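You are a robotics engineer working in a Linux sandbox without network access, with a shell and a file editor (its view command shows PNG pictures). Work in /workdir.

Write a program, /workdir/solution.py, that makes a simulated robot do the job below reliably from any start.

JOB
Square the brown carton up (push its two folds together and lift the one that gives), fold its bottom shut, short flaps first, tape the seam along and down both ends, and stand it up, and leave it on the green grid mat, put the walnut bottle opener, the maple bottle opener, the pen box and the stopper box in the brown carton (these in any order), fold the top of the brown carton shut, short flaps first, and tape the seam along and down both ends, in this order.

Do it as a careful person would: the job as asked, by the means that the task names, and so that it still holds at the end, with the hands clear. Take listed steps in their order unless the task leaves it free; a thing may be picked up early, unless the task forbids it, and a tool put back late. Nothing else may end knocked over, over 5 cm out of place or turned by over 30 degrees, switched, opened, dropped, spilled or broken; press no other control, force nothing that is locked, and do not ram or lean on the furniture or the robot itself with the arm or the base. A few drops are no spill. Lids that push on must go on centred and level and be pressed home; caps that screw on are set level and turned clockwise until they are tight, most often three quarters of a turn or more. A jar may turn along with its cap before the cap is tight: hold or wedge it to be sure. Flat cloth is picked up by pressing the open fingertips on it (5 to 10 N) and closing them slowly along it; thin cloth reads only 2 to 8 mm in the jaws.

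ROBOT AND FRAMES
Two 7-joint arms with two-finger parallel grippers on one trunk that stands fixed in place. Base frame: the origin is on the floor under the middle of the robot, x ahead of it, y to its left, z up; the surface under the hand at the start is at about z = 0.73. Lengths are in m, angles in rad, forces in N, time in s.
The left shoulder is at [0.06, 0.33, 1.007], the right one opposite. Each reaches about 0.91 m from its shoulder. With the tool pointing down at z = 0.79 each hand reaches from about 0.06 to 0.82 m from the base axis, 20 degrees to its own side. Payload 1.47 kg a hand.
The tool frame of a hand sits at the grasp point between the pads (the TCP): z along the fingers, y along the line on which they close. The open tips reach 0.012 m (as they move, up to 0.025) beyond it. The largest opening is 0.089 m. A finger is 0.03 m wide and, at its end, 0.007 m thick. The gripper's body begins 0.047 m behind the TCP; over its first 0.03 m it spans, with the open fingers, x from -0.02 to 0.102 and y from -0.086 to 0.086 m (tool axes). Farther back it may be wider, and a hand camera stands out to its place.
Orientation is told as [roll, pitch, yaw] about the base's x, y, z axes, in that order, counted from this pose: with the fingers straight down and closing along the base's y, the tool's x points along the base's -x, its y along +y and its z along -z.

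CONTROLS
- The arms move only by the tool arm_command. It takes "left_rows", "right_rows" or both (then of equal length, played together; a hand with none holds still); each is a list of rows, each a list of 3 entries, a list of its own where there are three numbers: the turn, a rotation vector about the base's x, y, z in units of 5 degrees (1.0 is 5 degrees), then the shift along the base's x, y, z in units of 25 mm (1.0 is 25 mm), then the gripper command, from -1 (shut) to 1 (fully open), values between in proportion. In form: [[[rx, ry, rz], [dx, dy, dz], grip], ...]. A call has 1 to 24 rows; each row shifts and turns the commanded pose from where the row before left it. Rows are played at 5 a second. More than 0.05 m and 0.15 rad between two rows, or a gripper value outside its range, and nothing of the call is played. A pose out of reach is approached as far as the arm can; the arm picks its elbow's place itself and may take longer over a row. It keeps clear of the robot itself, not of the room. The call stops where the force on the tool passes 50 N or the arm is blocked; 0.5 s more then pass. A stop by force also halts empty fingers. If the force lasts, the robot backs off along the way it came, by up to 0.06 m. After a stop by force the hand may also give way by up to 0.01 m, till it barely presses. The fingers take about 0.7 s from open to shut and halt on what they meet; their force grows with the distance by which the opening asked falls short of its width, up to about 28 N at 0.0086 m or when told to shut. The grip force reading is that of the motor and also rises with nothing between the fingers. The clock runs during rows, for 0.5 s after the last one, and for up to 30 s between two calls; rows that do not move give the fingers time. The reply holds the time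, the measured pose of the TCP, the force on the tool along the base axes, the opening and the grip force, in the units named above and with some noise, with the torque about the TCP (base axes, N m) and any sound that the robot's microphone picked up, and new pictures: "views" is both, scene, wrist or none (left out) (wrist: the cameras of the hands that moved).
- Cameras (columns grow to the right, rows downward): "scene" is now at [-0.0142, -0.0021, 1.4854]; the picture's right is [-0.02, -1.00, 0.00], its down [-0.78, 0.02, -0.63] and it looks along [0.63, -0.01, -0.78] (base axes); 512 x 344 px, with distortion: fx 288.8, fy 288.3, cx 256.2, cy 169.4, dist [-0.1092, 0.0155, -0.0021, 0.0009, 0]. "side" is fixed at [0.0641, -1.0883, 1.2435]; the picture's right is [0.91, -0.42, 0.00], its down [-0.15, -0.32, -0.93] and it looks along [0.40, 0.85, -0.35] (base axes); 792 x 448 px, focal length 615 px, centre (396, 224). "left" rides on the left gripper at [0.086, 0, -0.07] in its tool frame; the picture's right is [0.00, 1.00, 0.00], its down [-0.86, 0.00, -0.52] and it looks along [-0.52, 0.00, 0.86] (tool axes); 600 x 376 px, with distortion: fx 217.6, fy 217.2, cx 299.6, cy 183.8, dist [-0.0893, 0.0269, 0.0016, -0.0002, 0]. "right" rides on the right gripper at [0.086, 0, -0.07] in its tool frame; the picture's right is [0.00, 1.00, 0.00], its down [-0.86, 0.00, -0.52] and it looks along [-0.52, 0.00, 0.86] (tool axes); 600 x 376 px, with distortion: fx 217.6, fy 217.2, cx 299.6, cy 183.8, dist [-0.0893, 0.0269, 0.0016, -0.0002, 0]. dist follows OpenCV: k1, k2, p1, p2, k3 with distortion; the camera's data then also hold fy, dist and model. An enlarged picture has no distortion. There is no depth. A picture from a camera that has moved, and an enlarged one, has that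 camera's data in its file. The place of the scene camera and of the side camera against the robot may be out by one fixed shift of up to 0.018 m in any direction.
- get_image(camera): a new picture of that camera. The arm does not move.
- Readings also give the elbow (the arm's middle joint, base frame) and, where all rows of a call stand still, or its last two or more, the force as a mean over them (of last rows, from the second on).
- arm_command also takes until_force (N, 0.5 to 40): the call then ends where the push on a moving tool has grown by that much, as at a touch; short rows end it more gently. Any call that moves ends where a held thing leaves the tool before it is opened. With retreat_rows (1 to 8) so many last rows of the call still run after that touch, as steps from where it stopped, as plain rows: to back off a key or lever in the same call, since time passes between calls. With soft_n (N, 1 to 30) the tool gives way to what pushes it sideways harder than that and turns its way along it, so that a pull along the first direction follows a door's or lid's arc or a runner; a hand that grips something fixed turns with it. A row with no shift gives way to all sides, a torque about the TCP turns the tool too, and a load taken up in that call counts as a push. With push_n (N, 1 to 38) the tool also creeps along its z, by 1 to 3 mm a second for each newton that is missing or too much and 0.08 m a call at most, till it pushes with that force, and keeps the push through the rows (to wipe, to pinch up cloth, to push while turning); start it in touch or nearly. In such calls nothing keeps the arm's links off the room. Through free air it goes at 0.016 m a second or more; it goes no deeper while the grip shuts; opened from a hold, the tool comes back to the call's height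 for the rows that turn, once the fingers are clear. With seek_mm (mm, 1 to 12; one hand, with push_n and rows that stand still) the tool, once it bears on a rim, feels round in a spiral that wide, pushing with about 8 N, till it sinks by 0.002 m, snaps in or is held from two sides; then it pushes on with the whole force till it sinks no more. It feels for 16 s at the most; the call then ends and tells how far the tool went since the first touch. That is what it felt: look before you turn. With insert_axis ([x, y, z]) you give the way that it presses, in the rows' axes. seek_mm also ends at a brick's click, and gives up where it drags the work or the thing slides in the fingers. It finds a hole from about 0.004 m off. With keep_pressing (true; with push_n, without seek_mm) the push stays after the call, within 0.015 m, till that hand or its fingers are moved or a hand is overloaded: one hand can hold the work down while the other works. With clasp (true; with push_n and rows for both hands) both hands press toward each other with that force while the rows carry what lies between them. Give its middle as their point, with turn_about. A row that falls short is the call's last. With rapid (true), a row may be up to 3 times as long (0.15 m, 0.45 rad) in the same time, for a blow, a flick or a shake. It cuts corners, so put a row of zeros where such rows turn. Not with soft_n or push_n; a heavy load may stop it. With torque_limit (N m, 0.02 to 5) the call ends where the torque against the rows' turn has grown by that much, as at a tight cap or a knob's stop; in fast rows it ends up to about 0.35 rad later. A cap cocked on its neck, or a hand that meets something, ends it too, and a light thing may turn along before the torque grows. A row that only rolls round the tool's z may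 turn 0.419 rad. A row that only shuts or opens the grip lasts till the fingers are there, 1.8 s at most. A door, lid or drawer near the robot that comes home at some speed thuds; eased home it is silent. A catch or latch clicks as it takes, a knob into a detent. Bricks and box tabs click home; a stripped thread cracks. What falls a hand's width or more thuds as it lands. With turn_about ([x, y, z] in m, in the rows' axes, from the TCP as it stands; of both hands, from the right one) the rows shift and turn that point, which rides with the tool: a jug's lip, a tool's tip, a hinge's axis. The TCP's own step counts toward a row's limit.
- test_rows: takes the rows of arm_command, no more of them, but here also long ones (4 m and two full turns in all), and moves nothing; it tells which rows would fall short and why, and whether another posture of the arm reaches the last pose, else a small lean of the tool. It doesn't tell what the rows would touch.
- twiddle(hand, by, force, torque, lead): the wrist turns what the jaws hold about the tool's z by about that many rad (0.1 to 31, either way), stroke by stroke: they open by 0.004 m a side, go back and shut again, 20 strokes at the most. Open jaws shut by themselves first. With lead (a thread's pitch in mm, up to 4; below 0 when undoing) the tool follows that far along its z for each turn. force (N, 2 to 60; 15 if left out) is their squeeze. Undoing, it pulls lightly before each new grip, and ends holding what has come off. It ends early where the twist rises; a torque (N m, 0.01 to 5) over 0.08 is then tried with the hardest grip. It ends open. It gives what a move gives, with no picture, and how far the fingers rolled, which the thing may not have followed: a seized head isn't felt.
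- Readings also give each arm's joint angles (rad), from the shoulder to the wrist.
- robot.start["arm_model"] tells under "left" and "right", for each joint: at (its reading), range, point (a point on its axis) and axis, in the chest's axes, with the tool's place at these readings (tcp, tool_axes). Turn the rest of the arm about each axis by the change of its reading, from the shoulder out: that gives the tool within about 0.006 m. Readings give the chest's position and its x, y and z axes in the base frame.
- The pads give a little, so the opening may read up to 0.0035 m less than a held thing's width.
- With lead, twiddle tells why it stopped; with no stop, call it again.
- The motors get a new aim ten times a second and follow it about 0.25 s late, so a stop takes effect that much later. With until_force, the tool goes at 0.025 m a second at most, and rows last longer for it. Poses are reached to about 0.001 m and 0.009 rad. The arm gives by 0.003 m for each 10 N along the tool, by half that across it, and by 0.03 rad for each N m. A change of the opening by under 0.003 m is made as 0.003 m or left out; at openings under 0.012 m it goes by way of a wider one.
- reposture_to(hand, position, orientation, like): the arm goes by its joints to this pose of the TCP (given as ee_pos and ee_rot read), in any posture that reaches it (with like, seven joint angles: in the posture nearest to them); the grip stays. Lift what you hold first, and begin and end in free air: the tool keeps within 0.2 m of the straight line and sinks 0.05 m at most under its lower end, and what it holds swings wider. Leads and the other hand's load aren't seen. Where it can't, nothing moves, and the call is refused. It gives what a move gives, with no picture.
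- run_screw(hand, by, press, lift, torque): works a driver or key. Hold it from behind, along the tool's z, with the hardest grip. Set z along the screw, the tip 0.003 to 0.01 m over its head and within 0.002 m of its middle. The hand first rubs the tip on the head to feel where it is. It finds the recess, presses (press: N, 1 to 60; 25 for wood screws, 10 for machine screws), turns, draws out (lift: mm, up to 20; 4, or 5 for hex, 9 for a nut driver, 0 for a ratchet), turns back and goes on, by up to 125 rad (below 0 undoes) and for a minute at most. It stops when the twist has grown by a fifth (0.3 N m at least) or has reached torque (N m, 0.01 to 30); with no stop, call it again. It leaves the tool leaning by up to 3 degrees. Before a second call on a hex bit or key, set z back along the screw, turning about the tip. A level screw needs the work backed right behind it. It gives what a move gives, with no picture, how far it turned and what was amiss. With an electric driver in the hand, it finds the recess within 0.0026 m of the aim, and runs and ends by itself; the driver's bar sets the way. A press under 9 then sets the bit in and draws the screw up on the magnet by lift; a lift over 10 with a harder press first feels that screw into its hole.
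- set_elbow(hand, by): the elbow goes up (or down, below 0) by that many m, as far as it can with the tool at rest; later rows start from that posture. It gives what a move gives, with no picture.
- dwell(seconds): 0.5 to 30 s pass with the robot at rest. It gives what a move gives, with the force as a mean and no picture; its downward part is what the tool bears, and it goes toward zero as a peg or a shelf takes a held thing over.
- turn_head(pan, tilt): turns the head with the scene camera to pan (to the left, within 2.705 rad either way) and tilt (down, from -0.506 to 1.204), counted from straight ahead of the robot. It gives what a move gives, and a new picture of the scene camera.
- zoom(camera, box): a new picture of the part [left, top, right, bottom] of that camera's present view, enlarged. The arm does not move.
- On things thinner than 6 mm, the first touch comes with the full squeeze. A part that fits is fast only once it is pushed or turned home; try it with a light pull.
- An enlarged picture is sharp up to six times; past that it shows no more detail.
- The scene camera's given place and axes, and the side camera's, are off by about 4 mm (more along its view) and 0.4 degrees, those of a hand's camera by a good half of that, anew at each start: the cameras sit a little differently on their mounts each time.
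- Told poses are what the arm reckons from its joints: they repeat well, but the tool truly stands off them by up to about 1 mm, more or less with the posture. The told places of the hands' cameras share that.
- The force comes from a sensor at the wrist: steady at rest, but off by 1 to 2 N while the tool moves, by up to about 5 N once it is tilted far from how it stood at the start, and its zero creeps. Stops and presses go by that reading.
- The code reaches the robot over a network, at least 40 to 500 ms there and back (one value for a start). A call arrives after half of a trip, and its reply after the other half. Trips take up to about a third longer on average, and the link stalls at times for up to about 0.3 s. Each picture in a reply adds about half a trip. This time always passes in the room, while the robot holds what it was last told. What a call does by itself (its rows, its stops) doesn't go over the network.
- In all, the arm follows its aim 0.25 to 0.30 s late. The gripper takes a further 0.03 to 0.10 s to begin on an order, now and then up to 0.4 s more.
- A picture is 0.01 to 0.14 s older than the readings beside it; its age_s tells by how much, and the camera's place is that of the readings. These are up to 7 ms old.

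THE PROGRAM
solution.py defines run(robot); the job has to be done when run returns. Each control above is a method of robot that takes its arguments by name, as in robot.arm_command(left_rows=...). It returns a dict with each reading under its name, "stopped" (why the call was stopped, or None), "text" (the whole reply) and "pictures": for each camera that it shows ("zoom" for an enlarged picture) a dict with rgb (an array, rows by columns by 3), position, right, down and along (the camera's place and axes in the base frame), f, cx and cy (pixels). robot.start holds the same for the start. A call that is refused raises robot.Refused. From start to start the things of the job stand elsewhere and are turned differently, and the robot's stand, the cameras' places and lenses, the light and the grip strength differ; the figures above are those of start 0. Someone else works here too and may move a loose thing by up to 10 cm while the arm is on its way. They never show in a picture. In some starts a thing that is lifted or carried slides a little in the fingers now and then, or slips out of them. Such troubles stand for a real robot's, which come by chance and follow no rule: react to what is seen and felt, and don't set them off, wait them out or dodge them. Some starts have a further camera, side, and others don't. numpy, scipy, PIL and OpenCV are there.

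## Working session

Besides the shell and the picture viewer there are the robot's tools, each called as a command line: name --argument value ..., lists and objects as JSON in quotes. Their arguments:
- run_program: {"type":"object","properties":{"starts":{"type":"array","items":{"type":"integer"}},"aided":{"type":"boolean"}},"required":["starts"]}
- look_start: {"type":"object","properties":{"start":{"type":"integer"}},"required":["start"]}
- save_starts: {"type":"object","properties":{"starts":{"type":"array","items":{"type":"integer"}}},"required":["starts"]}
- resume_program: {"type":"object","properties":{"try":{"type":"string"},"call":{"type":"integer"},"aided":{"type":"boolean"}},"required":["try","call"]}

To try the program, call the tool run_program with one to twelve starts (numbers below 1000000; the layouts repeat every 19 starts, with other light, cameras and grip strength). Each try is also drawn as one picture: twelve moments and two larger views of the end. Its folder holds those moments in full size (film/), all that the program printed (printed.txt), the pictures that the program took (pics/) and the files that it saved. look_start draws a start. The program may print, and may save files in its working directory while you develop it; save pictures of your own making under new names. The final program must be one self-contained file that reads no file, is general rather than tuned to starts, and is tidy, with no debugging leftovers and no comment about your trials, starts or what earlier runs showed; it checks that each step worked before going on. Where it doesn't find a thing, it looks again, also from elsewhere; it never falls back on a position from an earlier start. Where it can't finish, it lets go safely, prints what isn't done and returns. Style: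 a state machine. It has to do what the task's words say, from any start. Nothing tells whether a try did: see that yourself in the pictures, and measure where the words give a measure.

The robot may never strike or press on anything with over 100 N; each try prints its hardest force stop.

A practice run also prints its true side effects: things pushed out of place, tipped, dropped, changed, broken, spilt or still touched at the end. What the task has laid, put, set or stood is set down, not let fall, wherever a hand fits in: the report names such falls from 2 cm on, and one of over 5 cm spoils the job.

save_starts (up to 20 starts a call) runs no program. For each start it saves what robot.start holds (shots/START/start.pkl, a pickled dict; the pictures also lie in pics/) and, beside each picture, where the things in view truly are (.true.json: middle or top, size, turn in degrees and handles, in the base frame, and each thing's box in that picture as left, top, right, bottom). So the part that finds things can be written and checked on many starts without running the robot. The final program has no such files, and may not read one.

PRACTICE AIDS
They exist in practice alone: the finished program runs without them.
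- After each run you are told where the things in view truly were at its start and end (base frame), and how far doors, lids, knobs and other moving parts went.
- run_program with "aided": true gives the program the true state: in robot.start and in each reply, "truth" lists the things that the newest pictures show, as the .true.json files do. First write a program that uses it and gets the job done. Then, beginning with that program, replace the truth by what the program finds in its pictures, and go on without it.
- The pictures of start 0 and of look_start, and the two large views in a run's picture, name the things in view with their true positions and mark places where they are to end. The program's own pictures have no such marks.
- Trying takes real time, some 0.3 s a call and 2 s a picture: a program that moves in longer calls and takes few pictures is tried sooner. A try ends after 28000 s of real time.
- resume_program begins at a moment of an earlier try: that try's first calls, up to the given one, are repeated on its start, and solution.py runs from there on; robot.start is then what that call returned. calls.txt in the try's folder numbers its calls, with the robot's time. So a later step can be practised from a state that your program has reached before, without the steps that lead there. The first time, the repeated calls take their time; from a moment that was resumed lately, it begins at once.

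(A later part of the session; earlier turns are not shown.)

```bash
cd /workdir; cat src/b_things.py; cat src/c_eyes.py
```

```text
# ---------------------------------------------------------------- the things

FLAT, FOLD = (0.246, 0.372), {'left': 0.11, 'right': -0.26}
OPEN, SHORTS_IN, HALF_SHUT, SHUT = (0, 0, 0, 0), (10, 50, 10, 50), (35, 52, 35, 52), (90, 90, 90, 90)
GUN = 'tape gun'
GUN_HOLD = tool(-EZ, -EX)
HANDLE = 0.131, 0.021, -0.0875, -0.017

# A good's size; its berth in the carton; where along it and at what pitch it is held; the hand's roll in the berth.
Good = namedtuple('Good', 'size berth offset pitch roll')
GOODS = {
    'maple bottle opener': Good((0.128, 0.048, 0.022), (-0.016, -0.04), -0.011, 25, 10),
    'stopper box': Good((0.095, 0.044, 0.038), (0.035, 0.053), 0.014, 0, -18),
    'walnut bottle opener': Good((0.128, 0.048, 0.022), (-0.016, -0.04), -0.011, 25, 10),
    'pen box': Good((0.15, 0.04, 0.026), (-0.016, -0.025), 0.0, 25, 10),
}
BERTH_YAW = 7
OPENER_SIDE = [(-0.064, 0.009), (-0.055, 0.0165), (0.025, 0.024), (0.048, 0.024), (0.059, 0.019), (0.064, 0.01)]

# A colour is a stroke of some radius in the plane of log(red / green) and log(green / blue); the table is at zero.
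COLOURS = {
    'table': ((0.0, 0.0), (0.0, 0.0), 0.17),
    'mat': ((-0.42, 0.14), (-0.8, 0.2), 0.25),
    'carton': ((0.19, 0.29), (0.45, 0.9), 0.18),
    GUN: ((0.42, 0.85), (1.0, 0.14), 0.42),
    'handle': ((0.55, 0.12), (1.15, 0.15), 0.24),
    'maple bottle opener': ((0.03, 0.2), (0.1, 0.26), 0.11),
    'walnut bottle opener': ((0.2, 0.11), (0.3, 0.18), 0.12),
    'pen box': ((-0.22, -0.35), (-0.55, -0.65), 0.27),
    'stopper box': ((0.56, 0.07), (0.9, 0.1), 0.3),
}


# A shape is a list of convex bodies, each given by its corners.

def rectangle(long, wide, x=0.0, y=0.0):
    return [(x + i * long / 2, y + j * wide / 2) for i, j in ((1, 1), (-1, 1), (-1, -1), (1, -1))]


def prism(place, outline, low, high):
    flat = np.array(outline) @ place.axes.T[:2] + place.point * (1, 1, 0)
    return np.vstack([flat + low * EZ, flat + high * EZ])


def mat_shape(place):
    return [prism(place, rectangle(*MAT), TABLE, TABLE + 0.0005)]


def good_shape(name, place):
    long, wide, high = GOODS[name].size
    outline = [(x, side * y) for x, y in OPENER_SIDE for side in (1, -1)] if 'opener' in name else rectangle(long, wide)
    return [prism(place, outline, TABLE, TABLE + high)]


def gun_shape(place):
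    roll = [(0.036 + 0.054 * cos(angle), 0.009 + 0.054 * sin(angle)) for angle in range(0, 360, 15)]
    middle = TABLE + GUN_HEIGHT
    return [prism(place, roll, middle - 0.024, middle + 0.024),
            prism(place, rectangle(*HANDLE), middle - 0.013, middle + 0.013)]


def carton_shape(middle, axes, shear, flaps):
    """The carton's walls and its eight flaps. The near, left, far and right upper ones are folded in by some angles."""
    inner = np.array(rectangle(-0.15, -0.22))[[0, 3, 2, 1]] @ [[sin(shear), -cos(shear), 0], EY]
    walls, bodies = [], []
    for first, last, high, angle in zip(inner, np.roll(inner, -1, axis=0), (0.048, 0.044) * 2, flaps):
        along = unit(last - first)
        inward = vec(along[1], -along[0], 0)
        board = np.array([first, last, last - BOARD * inward, first - BOARD * inward])
        walls += [board + high * EZ, board - high * EZ]
        board = board + 0.003 * np.outer([1, -1, -1, 1], along)
        for hinge, way in ((high, cos(angle) * EZ + sin(angle) * inward), (-high, -EZ)):
            bodies.append(np.vstack([board, board + FLAP * way]) + hinge * EZ)
    return [middle + body @ axes.T for body in (np.vstack(walls), *bodies)]


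def lying_shape(place):
    """The carton on one of its long walls; its place is under the middle of that wall."""
    middle = place.at(0, -0.075 * cos(place.shear), BOARD + 0.075 * sin(place.shear))
    return carton_shape(middle, np.column_stack([EZ, place.ey, -place.ex]), place.shear, OPEN)


def standing_shape(place, flaps):
    """The carton on its lower flaps, or on its bottom if it stands too low for that."""
    shape = carton_shape(place.point, place.axes, place.shear, flaps)
    return shape if place.point[2] > TABLE + 2 * HALF_HIGH else shape[:1] + shape[1::2]


def clearance(place, size, points):
    """The least level distance of some points from a rectangle."""
    over = np.abs(place.local(points)[:, :2]) - np.array(size) / 2
    return (np.linalg.norm(np.maximum(over, 0), axis=1) + np.minimum(over.max(axis=1), 0)).min()


def apart(first, second):
    """How far two places of a thing are apart, a turn counted by the way that its ends go; the ends are alike."""
    return np.linalg.norm((first.point - second.point)[:2]) + 0.08 * abs(sin(first.yaw - second.yaw))


def footprint(shape):
    """Points close together all round the foot of a shape."""
    feet = [np.float32(body[:, :2]) for body in shape]
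    hulls = [np.pad(cv2.convexHull(foot)[:, 0], ((0, 0), (0, 1))) for foot in feet]
    return np.vstack([np.linspace(first, last, 2 + int(np.linalg.norm(last - first) / 0.01))
                      for hull in hulls for first, last in zip(hull, np.roll(hull, 1, axis=0))])


# ---------------------------------------------------------------- seeing

Sighting = namedtuple('Sighting', 'place form score')


class View:
    """A picture with its camera. A fault is the camera's shift and turn off its told pose, in its own axes."""

    def __init__(self, camera, picture, balls, white=None):
        self.camera, self.picture = camera, picture
        self.told = np.array(picture['position']), np.array([picture[key] for key in ('right', 'down', 'along')]).T
        self.lens = np.array([[picture['f'], 0, picture['cx']], [0, picture.get('fy', picture['f']), picture['cy']], [0, 0, 1]])
        self.dist = np.zeros(5) if picture.get('dist') is None else np.array(picture['dist'], float)
        self.correct(np.zeros(6))
        light = np.log(cv2.GaussianBlur(picture['rgb'].astype(np.float32), (0, 0), 0.7) + 6)
        self.tint = light[..., :2] - light[..., 1:]
        self.free = self._free_of(balls)
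        self.white = self._table_tint(light[..., 1]) if white is None else white
        self.maps = {}

    def correct(self, fault):
        eye, axes = self.told
        self.eye, self.axes = eye + axes @ fault[:3], axes @ Rotation.from_rotvec(fault[3:]).as_matrix()

    def _free_of(self, balls):
        """One where no part of the arms is in the picture."""
        height, width = self.tint.shape[:2]
        grid = np.stack(np.meshgrid(np.arange(2.0, width, 4), np.arange(2.0, height, 4)), -1)
        flat = cv2.undistortPoints(grid.reshape(-1, 1, 2), self.lens, self.dist).reshape(grid.shape)
        rays = unit(np.dstack([flat, np.ones(grid.shape[:2])])) @ self.axes.T
        centres = balls[:, :3] - self.eye
        near = np.sqrt(np.maximum((centres ** 2).sum(1) - balls[:, 3] ** 2, 0))
        free = ~((rays @ centres.T > near) & (near > 0)).any(axis=2)
        return cv2.resize(free.astype(np.float32), (width, height), interpolation=cv2.INTER_NEAREST)

    def _table_tint(self, light):
        points = vec(*product(np.arange(0.4, 0.75, 0.008), np.arange(-0.6, 0.35, 0.008), [TABLE]))
        red, blue, light, free = (self.read(image, points) for image in (*cv2.split(self.tint), light, self.free))
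        plain = (free > 0.99) & (np.abs(red) < 0.17) & (np.abs(blue) < 0.22)
        if plain.sum() < 50:
            raise Trouble('the table is not in sight')
        plain &= light >= np.percentile(light[plain], 30)
        return vec(np.median(red[plain]), np.median(blue[plain]))

    def pixels(self, points):
        x, y, z = np.moveaxis((points - self.eye) @ self.axes, -1, 0)
        x, y = np.clip([x, y] / np.maximum(z, 1e-3), -3, 3)
        k1, k2, p1, p2, k3 = self.dist
        r2 = x * x + y * y
        gain = 1 + r2 * (k1 + r2 * (k2 + r2 * k3))
        bent = [x * gain + 2 * p1 * x * y + p2 * (r2 + 2 * x * x), y * gain + p1 * (r2 + 2 * y * y) + 2 * p2 * x * y]
        return np.stack(bent, -1) * self.lens.diagonal()[:2] + self.lens[:2, 2]

    def read(self, image, points):
        columns, rows = np.moveaxis(self.pixels(points) - 0.5, -1, 0)
        return ndimage.map_coordinates(image, [rows, columns], order=1)

    def likeness(self, colour):
        """A map that is 1 where the picture has the colour, -1 where it has not, and 0 where it does not tell."""
        if colour not in self.maps:
            first, last, radius = map(np.array, COLOURS[colour])
            stroke, off = last - first, self.tint - self.white - first
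            off = off - np.clip(off @ stroke / (stroke @ stroke + 1e-9), 0, 1)[..., None] * stroke
            like = np.clip(2.5 * (1 - np.linalg.norm(off, axis=2) / radius), -1, 1) * self.free
            self.maps[colour] = (like - self.likeness('table')) / 2 if colour == 'mat' else like
        return self.maps[colour]

    def rim(self, shape, spacing):
        """Points of a shape's outline as seen from here, as weights of its corners, with their outward normals."""
        corners = np.vstack(shape)
        pick, rays = np.eye(len(corners)), corners - self.eye
        weights, normals, cones = [], [], []
        for body in np.split(np.arange(len(corners)), np.cumsum([len(body) for body in shape])[:-1]):
            flat = rays[body] @ tool(rays[body].mean(0), vec(0.6, 0.8, 0))
            hull = body[cv2.convexHull(np.float32(flat[:, :2] / flat[:, 2:]), returnPoints=False).ravel()]
            cones.append(unit(np.cross(rays[np.roll(hull, -1)], rays[hull])))
            for first, last, normal in zip(hull, np.roll(hull, -1), cones[-1]):
                count = int(np.linalg.norm(corners[last] - corners[first]) / spacing + 0.7)
                for share in (np.arange(count) + 0.5) / max(count, 1):
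                    weights.append((1 - share) * pick[first] + share * pick[last])
                    normals.append(normal)
        weights, normals = np.array(weights), np.array(normals)
        beyond = weights @ rays + 0.0007 * normals
        bare = np.all([(beyond @ cone.T).max(axis=1) > 0 for cone in cones], axis=0)
        return weights[bare], normals[bare]

    def edges(self, shape, colour, reach):
        """The planes through the camera in which a colour ends near a shape's outline, and how many were looked for."""
        weights, normals = self.rim(shape, 0.005)
        points = weights @ np.vstack(shape)
        offsets = np.arange(-reach - 0.003, reach + 0.00301, 0.0005)
        across = points[:, None] + offsets[:, None] * normals[:, None]
        sums = np.cumsum(self.read(self.likeness(colour), across), axis=1)
        steps = (2 * sums[:, 6:-6] - sums[:, :-12] - sums[:, 12:]) / 6
        offsets = offsets[6:-6] + 0.00025
        best = np.argmax(steps - 0.3 * np.abs(offsets) / reach, axis=1)
        in_sight = self.read(self.free, across).min(axis=1) > 0.5
        found = in_sight & (steps[np.arange(len(best)), best] > (1.25 if colour == 'mat' else 0.9))
        rays = unit(self._halfway(points + offsets[best, None] * normals, normals) - self.eye)
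        planes = unit(normals - rays * (normals * rays).sum(1, keepdims=True)) @ self.axes
        return weights[found], planes[found], in_sight.sum()

    def _halfway(self, points, normals):
        """Moves points that are near an edge to where the colours of its two sides are mixed evenly."""
        half = 3 * np.linalg.norm(points - self.eye, axis=1, keepdims=True) / self.lens[0, 0] * normals
        across = points[:, None] + np.linspace(-1, 1, 13)[:, None] * half[:, None]
        rgb = np.dstack([self.read(plane, across) for plane in cv2.split(self.picture['rgb'].astype(np.float32))])
        rgb -= rgb[:, -2:].mean(1, keepdims=True)
        inner = rgb[:, :2].mean(1, keepdims=True)
        share = np.clip((rgb * inner).sum(2) / ((inner ** 2).sum(2) + 1), 0, 1).mean(1, keepdims=True)
        return points + (2 * share - 1) * 13 / 12 * half

    def misses(self, shape, edges):
        weights, planes, _ = edges
        return ((weights @ np.vstack(shape) - self.eye) @ self.axes * planes).sum(1)

    def search(self, model, colour, guesses, span):
        """The best of some guesses at a model's numbers, each tried all over a span of x and y, the first two."""
        like, best = self.likeness(colour), (-np.inf, None)
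        shifts = vec(*product(np.arange(-span[0], span[0], 0.005), np.arange(-span[1], span[1], 0.005), [0]))
        if len(guesses) > 1:
            probes = model(guesses[0])[0].mean(0) + np.pad(rectangle(0.03, 0.03) + [(0, 0)], ((0, 0), (0, 1)))
            shifts = shifts[self.read(like, probes + shifts[:, None]).max(axis=1) > -0.3]
        for guess in guesses if len(shifts) else ():
            shape = model(guess)
            weights, normals = self.rim(shape, np.ptp(np.vstack(shape), axis=0).max() / 12)
            points = weights @ np.vstack(shape) + shifts[:, None]
            scores = (self.read(like, points - 0.005 * normals) - self.read(like, points + 0.006 * normals)).mean(1)
            if scores.max() > best[0]:
                best = scores.max(), guess + np.pad(shifts[scores.argmax(), :2], (0, len(guess) - 2))
        return best[1]

    def fit(self, model, colour, start, spread):
        """Refines a model's numbers. Also tells what share of its outline in sight agrees, and what share is in sight."""
        numbers = start
        for reach in (0.012, 0.008, 0.004):
            edges = self.edges(model(numbers), colour, reach)
            numbers = settle(lambda trial: self.misses(model(trial), edges) / (reach / 4), numbers, start, spread)
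        agreed = (np.abs(self.misses(model(numbers), edges)) < 0.002).sum()
        return numbers, agreed / max(edges[2], 1), edges[2] / len(self.rim(model(numbers), 0.005)[0])


def settle(misses, numbers, start, spread):
    """The numbers that make the misses least, outliers aside, and stay within about a spread of the start."""
    def terms(scaled):
        miss = misses(start + scaled * spread)
        return np.r_[np.sign(miss) * np.sqrt(np.log1p(miss ** 2)), scaled]

    return start + least_squares(terms, (numbers - start) / spread, method='lm', max_nfev=30 * len(start)).x * spread


class Eyes:
    """Finds the things by laying their shapes over the pictures."""

    def __init__(self, robot, arms):
        self.robot, self.arms = robot, arms
        self.faults = {camera: np.zeros(6) for camera in ('scene', *HANDS)}
        self.white = {}
        self.scene = None

    def view(self, camera, picture):
        view = View(camera, picture, self.arms.balls(camera), self.white.get(camera))
        self.white[camera] = view.white
        view.correct(self.faults[camera])
        return view

    def glance(self, hand):
        return self.view(hand, self.robot.get_image(camera=hand)['pictures'][hand])

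    def face_table(self):
        self.scene = self.view('scene', self.robot.turn_head(pan=-0.12, tilt=0.88)['pictures']['scene'])

    def zoom(self, corners, margin):
        """An enlarged picture of the scene round some corners."""
        around = np.vstack([corners + vec(x, y, 0) for x, y in rectangle(2 * margin, 2 * margin)])
        pixels = np.clip(self.scene.pixels(around), 0, self.scene.free.shape[::-1])
        box = [*np.floor(pixels.min(0)), *np.ceil(pixels.max(0))]
        return self.view('scene', self.robot.zoom(camera='scene', box=[int(side) for side in box])['pictures']['zoom'])

    def calibrate(self, views):
        """Finds the mat, and the faults of the cameras with which all views agree on its outline."""
        def model(numbers):
            return mat_shape(Place(*numbers[:2], TABLE, numbers[2]))

        def posed(numbers):
            self.faults = dict(zip(self.faults, numbers[3:].reshape(3, 6)))
            for view in views:
                view.correct(self.faults[view.camera])
            return model(numbers)

        def misses(numbers):
            shape = posed(numbers)
            return np.concatenate([view.misses(shape, marks) for view, marks in zip(views, edges)])

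        def guess(view, near, span):
            return view.search(model, 'mat', [near], (span, span))

        rough = guess(self.scene, vec(0.56, -0.16, 0), 0.2)
        views = views + [self.zoom(model(rough)[0], 0.03)]
        own = [view.fit(model, 'mat', guess(view, rough, 0.04), vec(0.01, 0.01, 1))[0] for view in views]
        edges = [view.edges(model(numbers), 'mat', 0.006) for view, numbers in zip(views, own)]
        numbers = start = np.r_[np.median(own[:-1], axis=0), np.zeros(18)]
        spread = np.r_[0.02, 0.02, 2, [0.012] * 3, [0.004] * 3, ([0.002] * 3 + [0.003] * 3) * 2]
        for scale in (0.01, 0.002, 0.001):
            numbers = settle(lambda trial: misses(trial) / scale, numbers, start, spread)
            edges = [view.edges(posed(numbers), 'mat', 0.004) for view in views]
        if (np.abs(misses(numbers)) < 0.002).sum() < 150:
            raise Trouble('the mat was not found')
        self.scene.correct(self.faults['scene'])
        return Place(*numbers[:2], TABLE, numbers[2])

    def locate(self, view, shape_at, colour, guesses, span, spread):
        """The place of a shape in a view, or None. Its numbers are x, y, yaw and whatever else the shape takes."""
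        def model(numbers):
            return shape_at(Place(numbers[0], numbers[1], TABLE, numbers[2]), *numbers[3:])

        numbers = view.search(model, colour, guesses, span)
        if numbers is None:
            return None
        numbers, agreed, in_sight = view.fit(model, colour, numbers, vec(0.02, 0.02, *spread))
        return Sighting(Place(*numbers[:2], TABLE, numbers[2]), numbers[3:], agreed * min(1, in_sight / 0.5))

    def views(self, shape, margin, camera):
        """Views of a shape, one after the other: beginning with a hand's, or ending with one if 'any' hand is free."""
        if camera in HANDS:
            yield self.glance(camera)
            self.arms.shift(camera, 0.04 * (EZ - EX))
            yield self.glance(camera)
        corners = np.vstack(shape)
        yield from (self.zoom(corners, wider) for wider in (margin, margin + 0.1))
        if camera == 'any':
            hand = 'left' if corners[:, 1].mean() > -0.3 else 'right'
            self.arms.swing_to(hand, LOOKOUT[hand], HAND_DOWN, POSTURE['lookout'][hand])
            view = self.glance(hand)
            self.arms.park(hand)
            yield view

    def seek(self, name, views, guess, span, turns, shape_at, colour, forms=((),), spread=()):
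        """Looks in one view after the other till a thing is found, in the one of its forms that fits best."""
        for view in views:
            sightings = [self.locate(view, shape_at, colour, [vec(*guess.point[:2], guess.yaw + by, *form) for by in turns],
                                     span, (8, *spread)) for form in forms]
            best = max(filter(None, sightings), key=lambda sighting: sighting.score, default=None)
            if best and best.score > 0.55:
                return best
        raise Trouble(f'the {name} was not found')

    def good(self, name, guess, span=(0.12, 0.12), camera='scene'):
        turns = range(0, 360, 9) if 'opener' in name else range(-90, 90, 6)
        views = self.views(good_shape(name, guess), max(span) - 0.03, camera)
        return self.seek(name, views, guess, span, turns, lambda place: good_shape(name, place), name).place

    def gun(self, guess, span=(0.12, 0.12), camera='scene'):
        views = self.views(gun_shape(guess), max(span) - 0.06, camera)
        place = self.seek(GUN, views, guess, span, range(-180, 180, 6), gun_shape, GUN).place
        return Place(*place.point[:2], TABLE + GUN_HEIGHT, place.yaw)

    def gun_in_hand(self):
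        """Where the handle shows the right hand to be on the gun: x, y and z, then its pitch and yaw."""
        point, axes = self.arms.pose('right')
        handle = prism(Place(0, 0, 0, 0), rectangle(*HANDLE), -0.0105, 0.0115)

        def model(numbers):
            hold = turn(EZ, numbers[4]) @ turn(EY, numbers[3]) @ GUN_HOLD
            return [point + (handle - numbers[:3]) @ hold @ axes.T]

        for _ in range(2):
            view = self.glance('right')
            fits = [view.fit(model, 'handle', vec(*GUN_GRASP, pitch, 0), vec(0.004, 0.003, 0.004, 8, 3)) for pitch in (0, -8)]
            numbers, agreed, _ = max(fits, key=lambda fit: fit[1])
            if agreed > 0.6:
                return numbers
        raise Trouble('the tape gun is not in the fingers as it should be')

    def tape_shares(self, box, hand):
        """How much of the nearer half of the seam, and of the top of the end wall under a hand, has tape on it."""
        view, side = self.glance(hand), SIDE[hand]
        seam = [box.at(0, side * along, TOP) for along in np.linspace(0, 0.1, 21)]
        wall = [box.at(0, side * END, TOP - down) for down in np.linspace(0.01, 0.03, 11)]
        warmth = cv2.GaussianBlur(view.tint.sum(2), (0, 0), 1)
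        shares = []
        for line in (seam, wall):
            across = view.read(warmth, np.array(line)[:, None] + np.outer([-0.045, -0.008, 0.008, 0.045], box.ex))
            shares.append(np.mean(across[:, 1:3].min(axis=1) - across[:, ::3].mean(axis=1) > 0.15))
        return shares

    def flat_carton(self, guess, camera='scene'):
        def shape_at(place):
            return lying_shape(Place(*place.point, place.yaw, 2))

        views = self.views(shape_at(guess), 0.08, camera)
        return self.seek('flat carton', views, guess, (0.16, 0.16), range(-45, 46, 3), shape_at, 'carton').place

    def lying_carton(self, guess):
        def shape_at(place, shear):
            return lying_shape(Place(*place.point, place.yaw, shear))

        views = self.views(lying_shape(guess), 0.04, 'scene')
        place, form, _ = self.seek('opened carton', views, guess, (0.12, 0.12), range(-24, 25, 4), shape_at, 'carton',
                                   [[guess.shear]], [15])
        return Place(*place.point, place.yaw, form[0])

    def any_carton(self, guess):
        """The unfolded carton, whether it lies or stands on its flaps."""
        def shape_at(place, shear, stands):
            if stands > 0.5:
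                return standing_shape(Place(*place.point[:2], ON_FLAPS, place.yaw, shear), OPEN)
            return lying_shape(Place(*place.point, place.yaw, max(shear, 1)))

        forms = [(2, 0), (30, 0), (60, 0), (90, 0), (60, 1), (90, 1)]
        place, (shear, stands), _ = self.seek('carton', self.views(mat_shape(guess), 0.08, 'any'), guess, (0.2, 0.25),
                                              range(-48, 49, 6), shape_at, 'carton', forms, [15, 0.001])
        return Place(*place.point[:2], ON_FLAPS if stands > 0.5 else TABLE, place.yaw, shear)

    def standing_carton(self, guess, *flaps, camera='scene'):
        """The standing carton, and the angles of its upper flaps, which are about like one of the given sets."""
        def shape_at(place, shear, *angles):
            return standing_shape(Place(*place.point[:2], guess.point[2], place.yaw, shear), angles)

        views = self.views(standing_shape(guess, flaps[0]), 0.03, camera)
        place, form, _ = self.seek('standing carton', views, guess, (0.12, 0.12), range(-24, 25, 4), shape_at, 'carton',
                                   [(guess.shear, *angles) for angles in flaps], [3 + abs(90 - guess.shear) / 3, 8, 8, 8, 8])
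        return Place(*place.point[:2], guess.point[2], place.yaw, form[0]), form[1:]
```

```bash
cd /workdir; sed -n 1,380p src/d_job.py
```

```text
# ---------------------------------------------------------------- the job

STEPS = ('square the carton', 'fold and tape its bottom', 'stand it up on the mat',
         *(f'put the {name} in' for name in GOODS), 'fold and tape its top', 'leave the tape gun in its place')

# The state that takes over after trouble in a state; any other state is tried again.
FALLBACK = {
    'survey': 'review_mat',
    **dict.fromkeys(('make_room', 'square', 'upend', 'overfold'), 'review'),
    **dict.fromkeys(('short_flaps', 'long_flaps', 'shut', 'check_tape', 'turn_over', 'shift_carton'), 'review_carton'),
    **dict.fromkeys(('first_end', 'seam', 'last_end', 'down_end'), 'leave_seam'),
    **dict.fromkeys(('take_gun', 'put_gun'), 'review_gun'),
    **dict.fromkeys(('pick', 'fetch', 'stow'), 'review_goods'),
}
MOST_VISITS = 7


class Job:
    """The state machine: each state is a method that returns the name of the next one."""

    def __init__(self, robot):
        self.robot = robot
        self.arms = Arms(robot)
        self.eyes = Eyes(robot, self.arms)
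        self.visits = Counter()
        self.done = set()
        self.mat = self.box = self.work = None
        self.upright = self.holding_flaps = False
        # The gun: where it lies and belongs; the hand's pose on it, as planned with and as first seen.
        self.gun = self.gun_home = self.hold = self.first_seen = None
        # Taping: each hand's force in free air, the height at which the roller presses, and where the seam ends.
        self.free = {}
        self.ride = self.far = None
        # The goods still to pack and their places; a free spot within easy reach; how the present one is held.
        self.waiting, self.goods = list(GOODS), {}
        self.spot = self.choice = self.held = None

    def step(self, state):
        where = state, self.upright, len(self.waiting)
        self.visits[where] += 1
        if self.visits[where] > MOST_VISITS:
            return 'give_up'
        try:
            return getattr(self, state)()
        except (Trouble, self.robot.Refused) as trouble:
            print(f'{state}: {trouble}')
            return FALLBACK.get(state, state)

    # -- after trouble

    def back_off(self, *hands):
        """Lowers what the hands hold till it stands, opens them a little, draws them back and parks them."""
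        arms = self.arms
        for hand in hands:
            arms.sync(hand)
            if arms.loads.pop(hand, None):
                arms.shift(hand, (TABLE - arms.point[hand][2]) * EZ, step=0.005, touch=4)
        arms.move(**{hand: [Aim(width=min(arms.width(hand) + 0.02, WIDEST), rows=4)] for hand in hands})
        back = {hand: arms.point[hand] - 0.04 * arms.axes[hand][:, 2] for hand in hands if arms.point[hand][2] < 1.04}
        if back:
            with suppress(Trouble, self.robot.Refused):
                arms.move(step=0.02, **{hand: [Aim(point), Aim(vec(*point[:2], max(1.04, point[2])))] for hand, point in back.items()})
        arms.park(*hands)

    def review_mat(self):
        for hand in HANDS[::-1]:
            self.arms.swing_to(hand, LOOKOUT[hand], HAND_DOWN, POSTURE['lookout'][hand])
        return 'survey'

    def review(self):
        """Sees how far the carton has been opened and stood up."""
        self.back_off(*HANDS)
        self.box = self.eyes.any_carton(self.mat)
        if self.box.point[2] > TABLE:
            return 'overfold'
        return 'upend' if self.box.shear > 35 else 'make_room'

    def review_carton(self):
        """Sees where the carton stands and how far its flaps are folded."""
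        self.back_off(*HANDS)
        self.holding_flaps = False
        self.box, flaps = self.eyes.standing_carton(self.box, OPEN, SHORTS_IN, HALF_SHUT, SHUT, camera='any')
        if abs(self.box.shear - 90) > 8 and max(flaps) < 25 and not self.upright:
            return 'overfold'
        if apart(self.box, self.work) > 0.03:
            return 'shift_carton'
        if self.upright and self.waiting:
            return 'pick'
        if min(flaps) > 75:
            return 'check_tape'
        return 'shut' if min(flaps) > 22 else 'short_flaps'

    def review_gun(self):
        if 'right' in self.arms.loads:
            return 'put_gun'
        self.back_off('right')
        self.gun = self.eyes.gun(self.gun_home, (0.25, 0.3), 'scene' if self.holding_flaps else 'any')
        return 'take_gun'

    def review_goods(self):
        arms, name = self.arms, self.waiting[0]
        if 'left' in arms.loads:
            arms.go('left', Aim(vec(*arms.point['left'][:2], self.hub()[2])), step=0.02)
            return 'fetch'
        over_carton = clearance(self.box, (2 * HALF_WIDE, 2 * HALF_LONG), arms.point['left'][None]) < 0.02
        self.back_off('left')
        try:
            self.goods[name] = self.find_good(name)
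        except Trouble:
            if not over_carton:
                raise
            print(f'the {name} fell over the carton and is not on the table')
            self.done.add(f'put the {self.waiting.pop(0)} in')
        return 'review_carton'

    def give_up(self):
        """Sets down what the hands hold and takes them away."""
        last = [move for hand, move in zip(HANDS, (self.fetch, self.put_gun)) if hand in self.arms.loads]
        for move in (*last, lambda: self.back_off(*HANDS)):
            with suppress(Trouble, self.robot.Refused):
                move()
        print('Not done:', '; '.join(step for step in STEPS if step not in self.done))
        return 'stop'

    # -- looking round

    def see_carton(self, *expected):
        """Finds the standing carton anew; it has to be square, at the work place, and its upper flaps about as expected."""
        box, flaps = self.eyes.standing_carton(self.box, *expected)
        self.box = Place(*box.point, box.yaw)
        if abs(box.shear - 90) > 8 or np.abs(flaps - np.array(expected)).min(axis=0).max() > 25:
            raise Trouble('the carton is not folded as it should be')
        if apart(box, self.work) > 0.035:
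            raise Trouble('the carton is not at the work place')
        return self.box

    def find_good(self, name):
        return self.eyes.good(name, Place(*self.mat.at(0.04, 0.38, 0), 0), (0.28, 0.33), 'any')

    def survey(self):
        """Sees the mat with each hand's camera from both sides, which trues the cameras."""
        arms, eyes = self.arms, self.eyes
        lane = {'left': 0.05, 'right': -0.3}
        arms.move(**{hand: [Aim(vec(0.45, lane[hand], 1.03), HAND_DOWN, WIDEST)] for hand in HANDS})
        views = [eyes.glance(hand) for hand in HANDS]
        for hand in HANDS:
            arms.swing_to(hand, vec(0.62, lane[hand], 1.03), tool(-EZ, EX), POSTURE['park'][hand])
            views.append(eyes.glance(hand))
        arms.park(*HANDS)
        eyes.face_table()
        self.mat = eyes.calibrate(views)
        return 'find_things'

    def find_things(self):
        self.goods = {name: self.find_good(name) for name in GOODS}
        self.gun = self.gun_home = self.eyes.gun(Place(*self.mat.at(0, -0.35, 0), 0), (0.2, 0.16), 'any')
        self.box = Place(*self.mat.at(0, 0.075, 0), 0)
        return 'make_room'

    def obstacles(self):
        shapes = [good_shape(name, place) for name, place in self.goods.items()] + [gun_shape(self.gun_home)]
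        return np.vstack([footprint(shape) for shape in shapes])

    def goods_edge(self):
        """The y of the goods' rightmost corner."""
        return min(good_shape(name, place)[0][:, 1].min() for name, place in self.goods.items())

    def work_place(self, slack, z):
        """Where both hands reach the carton best, at most some way before the middle of the mat, and clear of the goods."""
        x, y, _ = self.mat.point
        return Place(np.clip(0.55, x - slack, x + 0.04),
                     np.clip(-0.15, y - 0.04, min(y + 0.09, self.goods_edge() - 0.145)), z, WORK_YAW)

    # -- squaring

    def make_room(self):
        """Slides the flat carton till there is room for the fingers at both of its folds."""
        arms, mat, obstacles = self.arms, self.mat.point, self.obstacles()
        flat = self.box = self.eyes.flat_carton(self.box, 'any')
        centre = flat.at(0, (FOLD['left'] + FOLD['right']) / 2, 0)

        def moved(x, y, yaw):
            return Place(*(centre + vec(x, y, 0)), flat.yaw + yaw)

        def room(place):
            away = FLAT[1] / 2 + 0.023
            gaps = [clearance(Place(*place.at(0, side * away, 0), place.yaw), (0.1, 0.03), obstacles) for side in (1, -1)]
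            return min(*gaps, arms.spare_reach('left', Aim(place.at(0, away, 0.17), HAND_DOWN)))

        def depth(place):
            return prism(place, rectangle(*FLAT), 0, 0)[:, 0].max()

        def merit(slide):
            place = moved(*slide)
            swept = min(clearance(moved(*(share * slide)), FLAT, obstacles) for share in (0.25, 0.5, 0.75, 1))
            if swept < least or depth(place) > deepest or place.point[0] < mat[0] - 0.09:
                return -1
            return min(room(place), 0.016) - 0.04 * np.linalg.norm(slide[:2]) - 0.0001 * abs(slide[2]) - 0.00005 * abs(place.yaw)

        now = moved(0, 0, 0)
        if room(now) > 0.005:
            return 'square'
        least, deepest = min(0.005, clearance(now, FLAT, obstacles)), max(depth(now), mat[0] + 0.14)
        goal = moved(*max(vec(*product(np.arange(-0.1, 0.045, 0.01), np.arange(-0.08, 0.085, 0.01), range(-16, 17, 4))), key=merit))
        if room(goal) < room(now) + 0.003:
            if room(now) > 0:
                return 'square'
            raise Trouble('there is no room at the folds of the flat carton')
        top = (2 * BOARD + tip_reach(0.08)) * EZ
        arms.go('right', Aim(centre + 0.2 * EZ, tool(-EZ, flat.ex), 0.08), Aim(centre + top + 0.03 * EZ))
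        arms.go('right', Aim(centre + top + 0.004 * EZ), step=0.015, rest=3)
        arms.press('right', -EZ, 8, arms.force('right'), 2500, 0.015)
        arms.go('right', Aim(arms.point['right'] + goal.point - centre, tool(-EZ, goal.ex)), step=0.005, swing=0.03)
        arms.shift('right', 0.15 * EZ)
        arms.park('right')
        return 'make_room'

    def square(self):
        arms, mat, flat = self.arms, self.mat.point, self.box
        for hand in HANDS:
            out = SIDE[hand] * flat.ey
            arms.swing_to(hand, flat.at(0, FOLD[hand], 0.17) + 0.02 * out, tool(-EZ, out), POSTURE['fold'][hand])
        fold = {hand: flat.at(0, FOLD[hand], 0) for hand in HANDS}
        out = {hand: SIDE[hand] * flat.ey for hand in HANDS}
        if apart(flat, self.eyes.flat_carton(flat, 'left')) > 0.012:
            raise Trouble('the flat carton has been moved')
        arms.move(**{hand: [Aim(fold[hand] + 0.021 * out[hand] + 0.08 * EZ, width=0.05)] for hand in HANDS})
        arms.approach(**{hand: [Aim(fold[hand] + 0.021 * out[hand] + 0.025 * EZ)] for hand in HANDS})
        arms.shift('left', -0.003 * out['left'])
        if not arms.shift('right', -0.026 * out['right'], step=0.001, touch=4):
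            raise Trouble('the folds were not where they were seen')
        arms.shift('right', -0.005 * out['right'], rest=2)

        contact = vec(-0.015, 0, 0.018)
        axes = dict(arms.axes)
        offset = {hand: arms.point[hand] + axes[hand] @ contact - fold[hand] for hand in HANDS}
        corner = flat.at(0, -0.11, 0)
        left_end = min(self.goods_edge() - 0.065, max(0.0, mat[1] + 0.11))
        stage = vec(np.clip(0.57 + 0.4 * left_end, mat[0] - 0.08, mat[0] + 0.09), left_end - 0.22, TABLE)

        def hold(opened, raised, lean, carried):
            """Both hands at the folds, with the carton opened and its front wall raised about their corner."""
            yaw = turn(EZ, -flat.yaw * carried)
            along, pivot = yaw @ flat.ey, corner + (stage - corner) * carried
            left = pivot + yaw @ offset['left'] + 0.22 * (cos(raised) * along + sin(raised) * EZ)
            right = pivot + yaw @ offset['right'] + 0.15 * (sin(opened - raised) * EZ - cos(opened - raised) * along)
            left_axes, right_axes = turn(np.cross(EZ, along), lean) @ yaw @ axes['left'], yaw @ axes['right']
            return Aim(left - left_axes @ contact, left_axes), Aim(right - right_axes @ contact, right_axes)

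        keys = vec([0, 0, 0, 0], [30, 30, 4, 0], [38, 38, 6, 0.1], [60, 40, 10, 0.6], [90, 45, 10, 1],
                   [115, 52, 10, 1], [105, 42, 14, 1], [98, 25, 22, 1], [95, 8, 24, 1])
        for begin, end in zip(keys, keys[1:]):
            count = int(np.abs((end - begin) * [1, 1, 1, 40]).max() / 2.5) + 1
            left, right = zip(*(hold(*key) for key in np.linspace(begin, end, count + 1)[1:]))
            arms.move(left=left, right=right)
        arms.shift('right', -0.06 * EY, step=0.004)
        arms.shift('left', 0.025 * EY, step=0.003)
        arms.move(left=[Aim(arms.point['left'] + vec(0, 0.03, 0.12)), Aim(arms.point['left'] + vec(-0.05, 0.12, 0.25))],
                  right=[Aim(arms.point['right'] + vec(0, -0.03, 0.08)), Aim(arms.point['right'] + vec(0, -0.1, 0.15))])
        arms.park('right')
        self.box = Place(stage[0], stage[1] + 0.11, TABLE, 0, 60)
        return 'upend'

    def upend(self):
        """Takes the lying carton by its upper bottom flap and stands it on its top flaps."""
        arms = self.arms
        box = self.eyes.lying_carton(self.box)
        if box.shear < 35:
            raise Trouble('the carton has not stayed open')
        hinge = box.at(-HALF_HIGH, 0.04 - HALF_WIDE * cos(box.shear), 0.15 * sin(box.shear) + 0.005)

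        def pitched(degrees):
            return box.axes @ turn(EY, degrees) @ turn(EZ, -45) @ tool(EX, -EY)

        flap = hinge + box.axes @ vec(-0.064, 0, 0.003)
        raised = hinge + box.axes @ turn(EY, 25) @ vec(-0.064, 0, 0)
        ahead = pitched(25)[:, 2]
        arms.swing_to('left', vec(0.52, flap[1] + 0.03, 1.02), pitched(25), POSTURE['upend'])
        arms.go('left', Aim(flap - 0.07 * ahead + 0.07 * EZ, width=0.08), Aim(flap - 0.06 * ahead), Aim(flap), step=0.02)
        arms.go('left', *(Aim(flap + (raised - flap) * k, width=0.08 * (1 - k), rows=2) for k in (0.25, 0.5, 0.75, 1)),
                rest=4)
        x = 0.06 + max(self.mat.point[0] - 0.085, min(box.point[0], 0.55)) - box.point[0]
        y = 0.07 - HALF_WIDE * cos(box.shear)
        arms.go('left', Aim(raised + 0.02 * box.ex + 0.07 * EZ, pitched(45)), Aim(box.at(x - 0.02, y, 0.27), pitched(80)),
                Aim(box.at(x + 0.005, y, 0.27), pitched(100)), step=0.01, swing=0.05)
        arms.go('left', Aim(box.at(x + 0.005, y, 0.249)), Aim(box.at(x, y, 0.239), pitched(90)), step=0.005, swing=0.05)
        arms.go('left', Aim(width=0.04, rows=4), Aim(box.at(x, y + 0.05, 0.30)), Aim(box.at(x - 0.05, y + 0.25, 0.33)), step=0.025)
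        centre = box.at(x - HALF_WIDE * sin(box.shear), y - 0.04, ON_FLAPS - TABLE)
        self.box = Place(*centre, box.yaw, box.shear)
        return 'overfold'

    def overfold(self):
        """Bends the upright creases past square, so that they stay so, and sets the carton at the work place."""
        arms = self.arms
        box, _ = self.eyes.standing_carton(self.box, OPEN)

        def hold(place, lift):
            axes = turn(EZ, place.shear - 90) @ leaning(place.ex, -place.ex, 15)
            return {hand: Aim(place.at(0, SIDE[hand] * HALF_LONG, 0.101 + lift), axes) for hand in HANDS}

        for hand, aim in hold(box, 0.085).items():
            arms.swing_to(hand, aim.point, aim.axes, POSTURE['pinch'][hand])
        arms.move(step=0.02, **{hand: [Aim(width=0.05, rows=2), aim, Aim(width=0, rows=5)] for hand, aim in hold(box, 0).items()})
        work = self.work_place(0.06, box.point[2])
        near = box.point - 0.02 * EX
        keys = [hold(box, 0.01)] + [hold(Place(*near, box.yaw, shear), 0.01) for shear in (140, 90)]
        keys += [hold(Place(*(near + (work.point - near) * k), box.yaw + (work.yaw - box.yaw) * k), 0.01)
                 for k in np.linspace(0.2, 1, 5)]
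        arms.move(step=0.015, swing=0.06, **{hand: [key[hand] for key in keys] for hand in HANDS})
        arms.move(step=0.005, **{hand: [aim, Aim(width=0.04, rows=4)] for hand, aim in hold(work, 0).items()})
        arms.move(step=0.02, **{hand: [aim] for hand, aim in hold(work, 0.06).items()})
        self.box = self.work = work
        return 'short_flaps'

    # -- flaps

    def short_flaps(self):
        """Folds both short flaps against each other; the right hand's open fingers end holding both down."""
        arms = self.arms
        box = self.see_carton(OPEN, SHORTS_IN)
        self.done.add('square the carton')

        def on_flap(side, x, angle, radius, gap):
            """A point over the outer face of a short flap."""
            gap += BOARD / 2
            return box.at(x, side * (HALF_LONG - radius * sin(angle) + gap * cos(angle)),
                          HALF_HIGH - 0.004 + radius * cos(angle) + gap * sin(angle))

        def left(angle, radius=0.0, gap=0.0):
            lean = np.interp(angle, [40, 90], [20, 38])
            axes = leaning(box.ey, box.ey, lean)
            tip = on_flap(1, 0.018, angle, radius + 0.041, gap + FINGER_HALF * abs(cos(angle + lean)))
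            return Aim(tip - tip_reach(0) * axes[:, 2], axes, 0)

        def right(angle, radius=0.0, gap=0.0):
            tip = on_flap(-1, 0.018, angle, radius + np.interp(angle, [0, 55, 90], [0.047, 0.056, 0.067]), gap)
            return Aim(tip + WIDEST / 2 * box.ey + tip_reach(WIDEST) * EZ, tool(-EZ, box.ex), WIDEST)

        arms.wind('left', Aim(box.at(0.018, HALF_LONG + 0.06, 0.19), left(0).axes, 0))
        arms.wind('right', right(0, 0.1, 0.015))
        arms.move(left=[left(0, 0.06, 0.02)], right=[right(0, 0.065, 0.015)])
        arms.move(left=[left(0, 0, 0.015)], right=[right(0, 0, 0.015)], step=0.02)
        both = np.linspace(0, 55, 12)
        arms.move(left=[left(a) for a in both], right=[right(a) for a in both])
        arms.go('left', *(left(a) for a in np.linspace(60, 96, 8)))
        arms.go('right', *(right(a) for a in np.linspace(60, 93, 8)), rest=2)
        arms.go('left', Aim(arms.point['left'] + 0.02 * EZ + 0.01 * box.ey), Aim(box.at(0.0, HALF_LONG + 0.06, 0.15)), step=0.02)
        return 'long_flaps'

    def crease(self, hand, angle, back=0.0, lift=0.0, width=None):
        """A hand at the end of a long flap: the left hand takes the near one, the right hand the far one."""
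        side, box = SIDE[hand], self.box
        roll = turn(box.ey, side * angle)
        axes = roll @ leaning(side * box.ey, side * box.ey, 57)
        point = box.at(-side * HALF_WIDE, side * 0.106, HALF_HIGH) + roll @ (0.064 * EZ)
        return Aim(point - back * axes[:, 2] + lift * EZ, axes, width)

    def long_flaps(self):
        """Creases each long flap with a pinch, so that it stays leaning in over the short ones."""
        arms, box = self.arms, self.box
        for hand in HANDS:
            if hand == 'right':
                arms.go(hand, Aim(arms.point[hand] + 0.11 * EZ), self.crease(hand, 18, 0.0, 0.06, 0.07), step=0.03)
            arms.go(hand, self.crease(hand, 18, 0.015, 0.05, 0.07), self.crease(hand, 18), Aim(width=0, rows=5), step=0.02)
            arms.go(hand, *(self.crease(hand, angle) for angle in np.linspace(22, 68, 11)))
        arms.move(**{hand: [self.crease(hand, angle) for angle in np.linspace(63, 42, 5)] for hand in HANDS})
        arms.move(step=0.02, **{hand: [Aim(width=0.03, rows=3), self.crease(hand, 42, 0.08)] for hand in HANDS})
        arms.move(**{hand: [Aim(box.at(0, SIDE[hand] * 0.24, 0.2), leaning(box.ex, SIDE[hand] * box.ey, 20))] for hand in HANDS})
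        return 'shut'

    def shut(self):
        """Presses both long flaps flat with the left hand's fingers astride the seam, and holds them so."""
        arms = self.arms
        box = self.see_carton(HALF_SHUT, SHUT)
        axes = leaning(-box.ey, box.ey, 40)

        def astride(angle, lift=0.0):
            width = min(WIDEST, 2 * (HALF_WIDE - 0.057 * sin(angle) + BOARD / 2 * cos(angle)))
```

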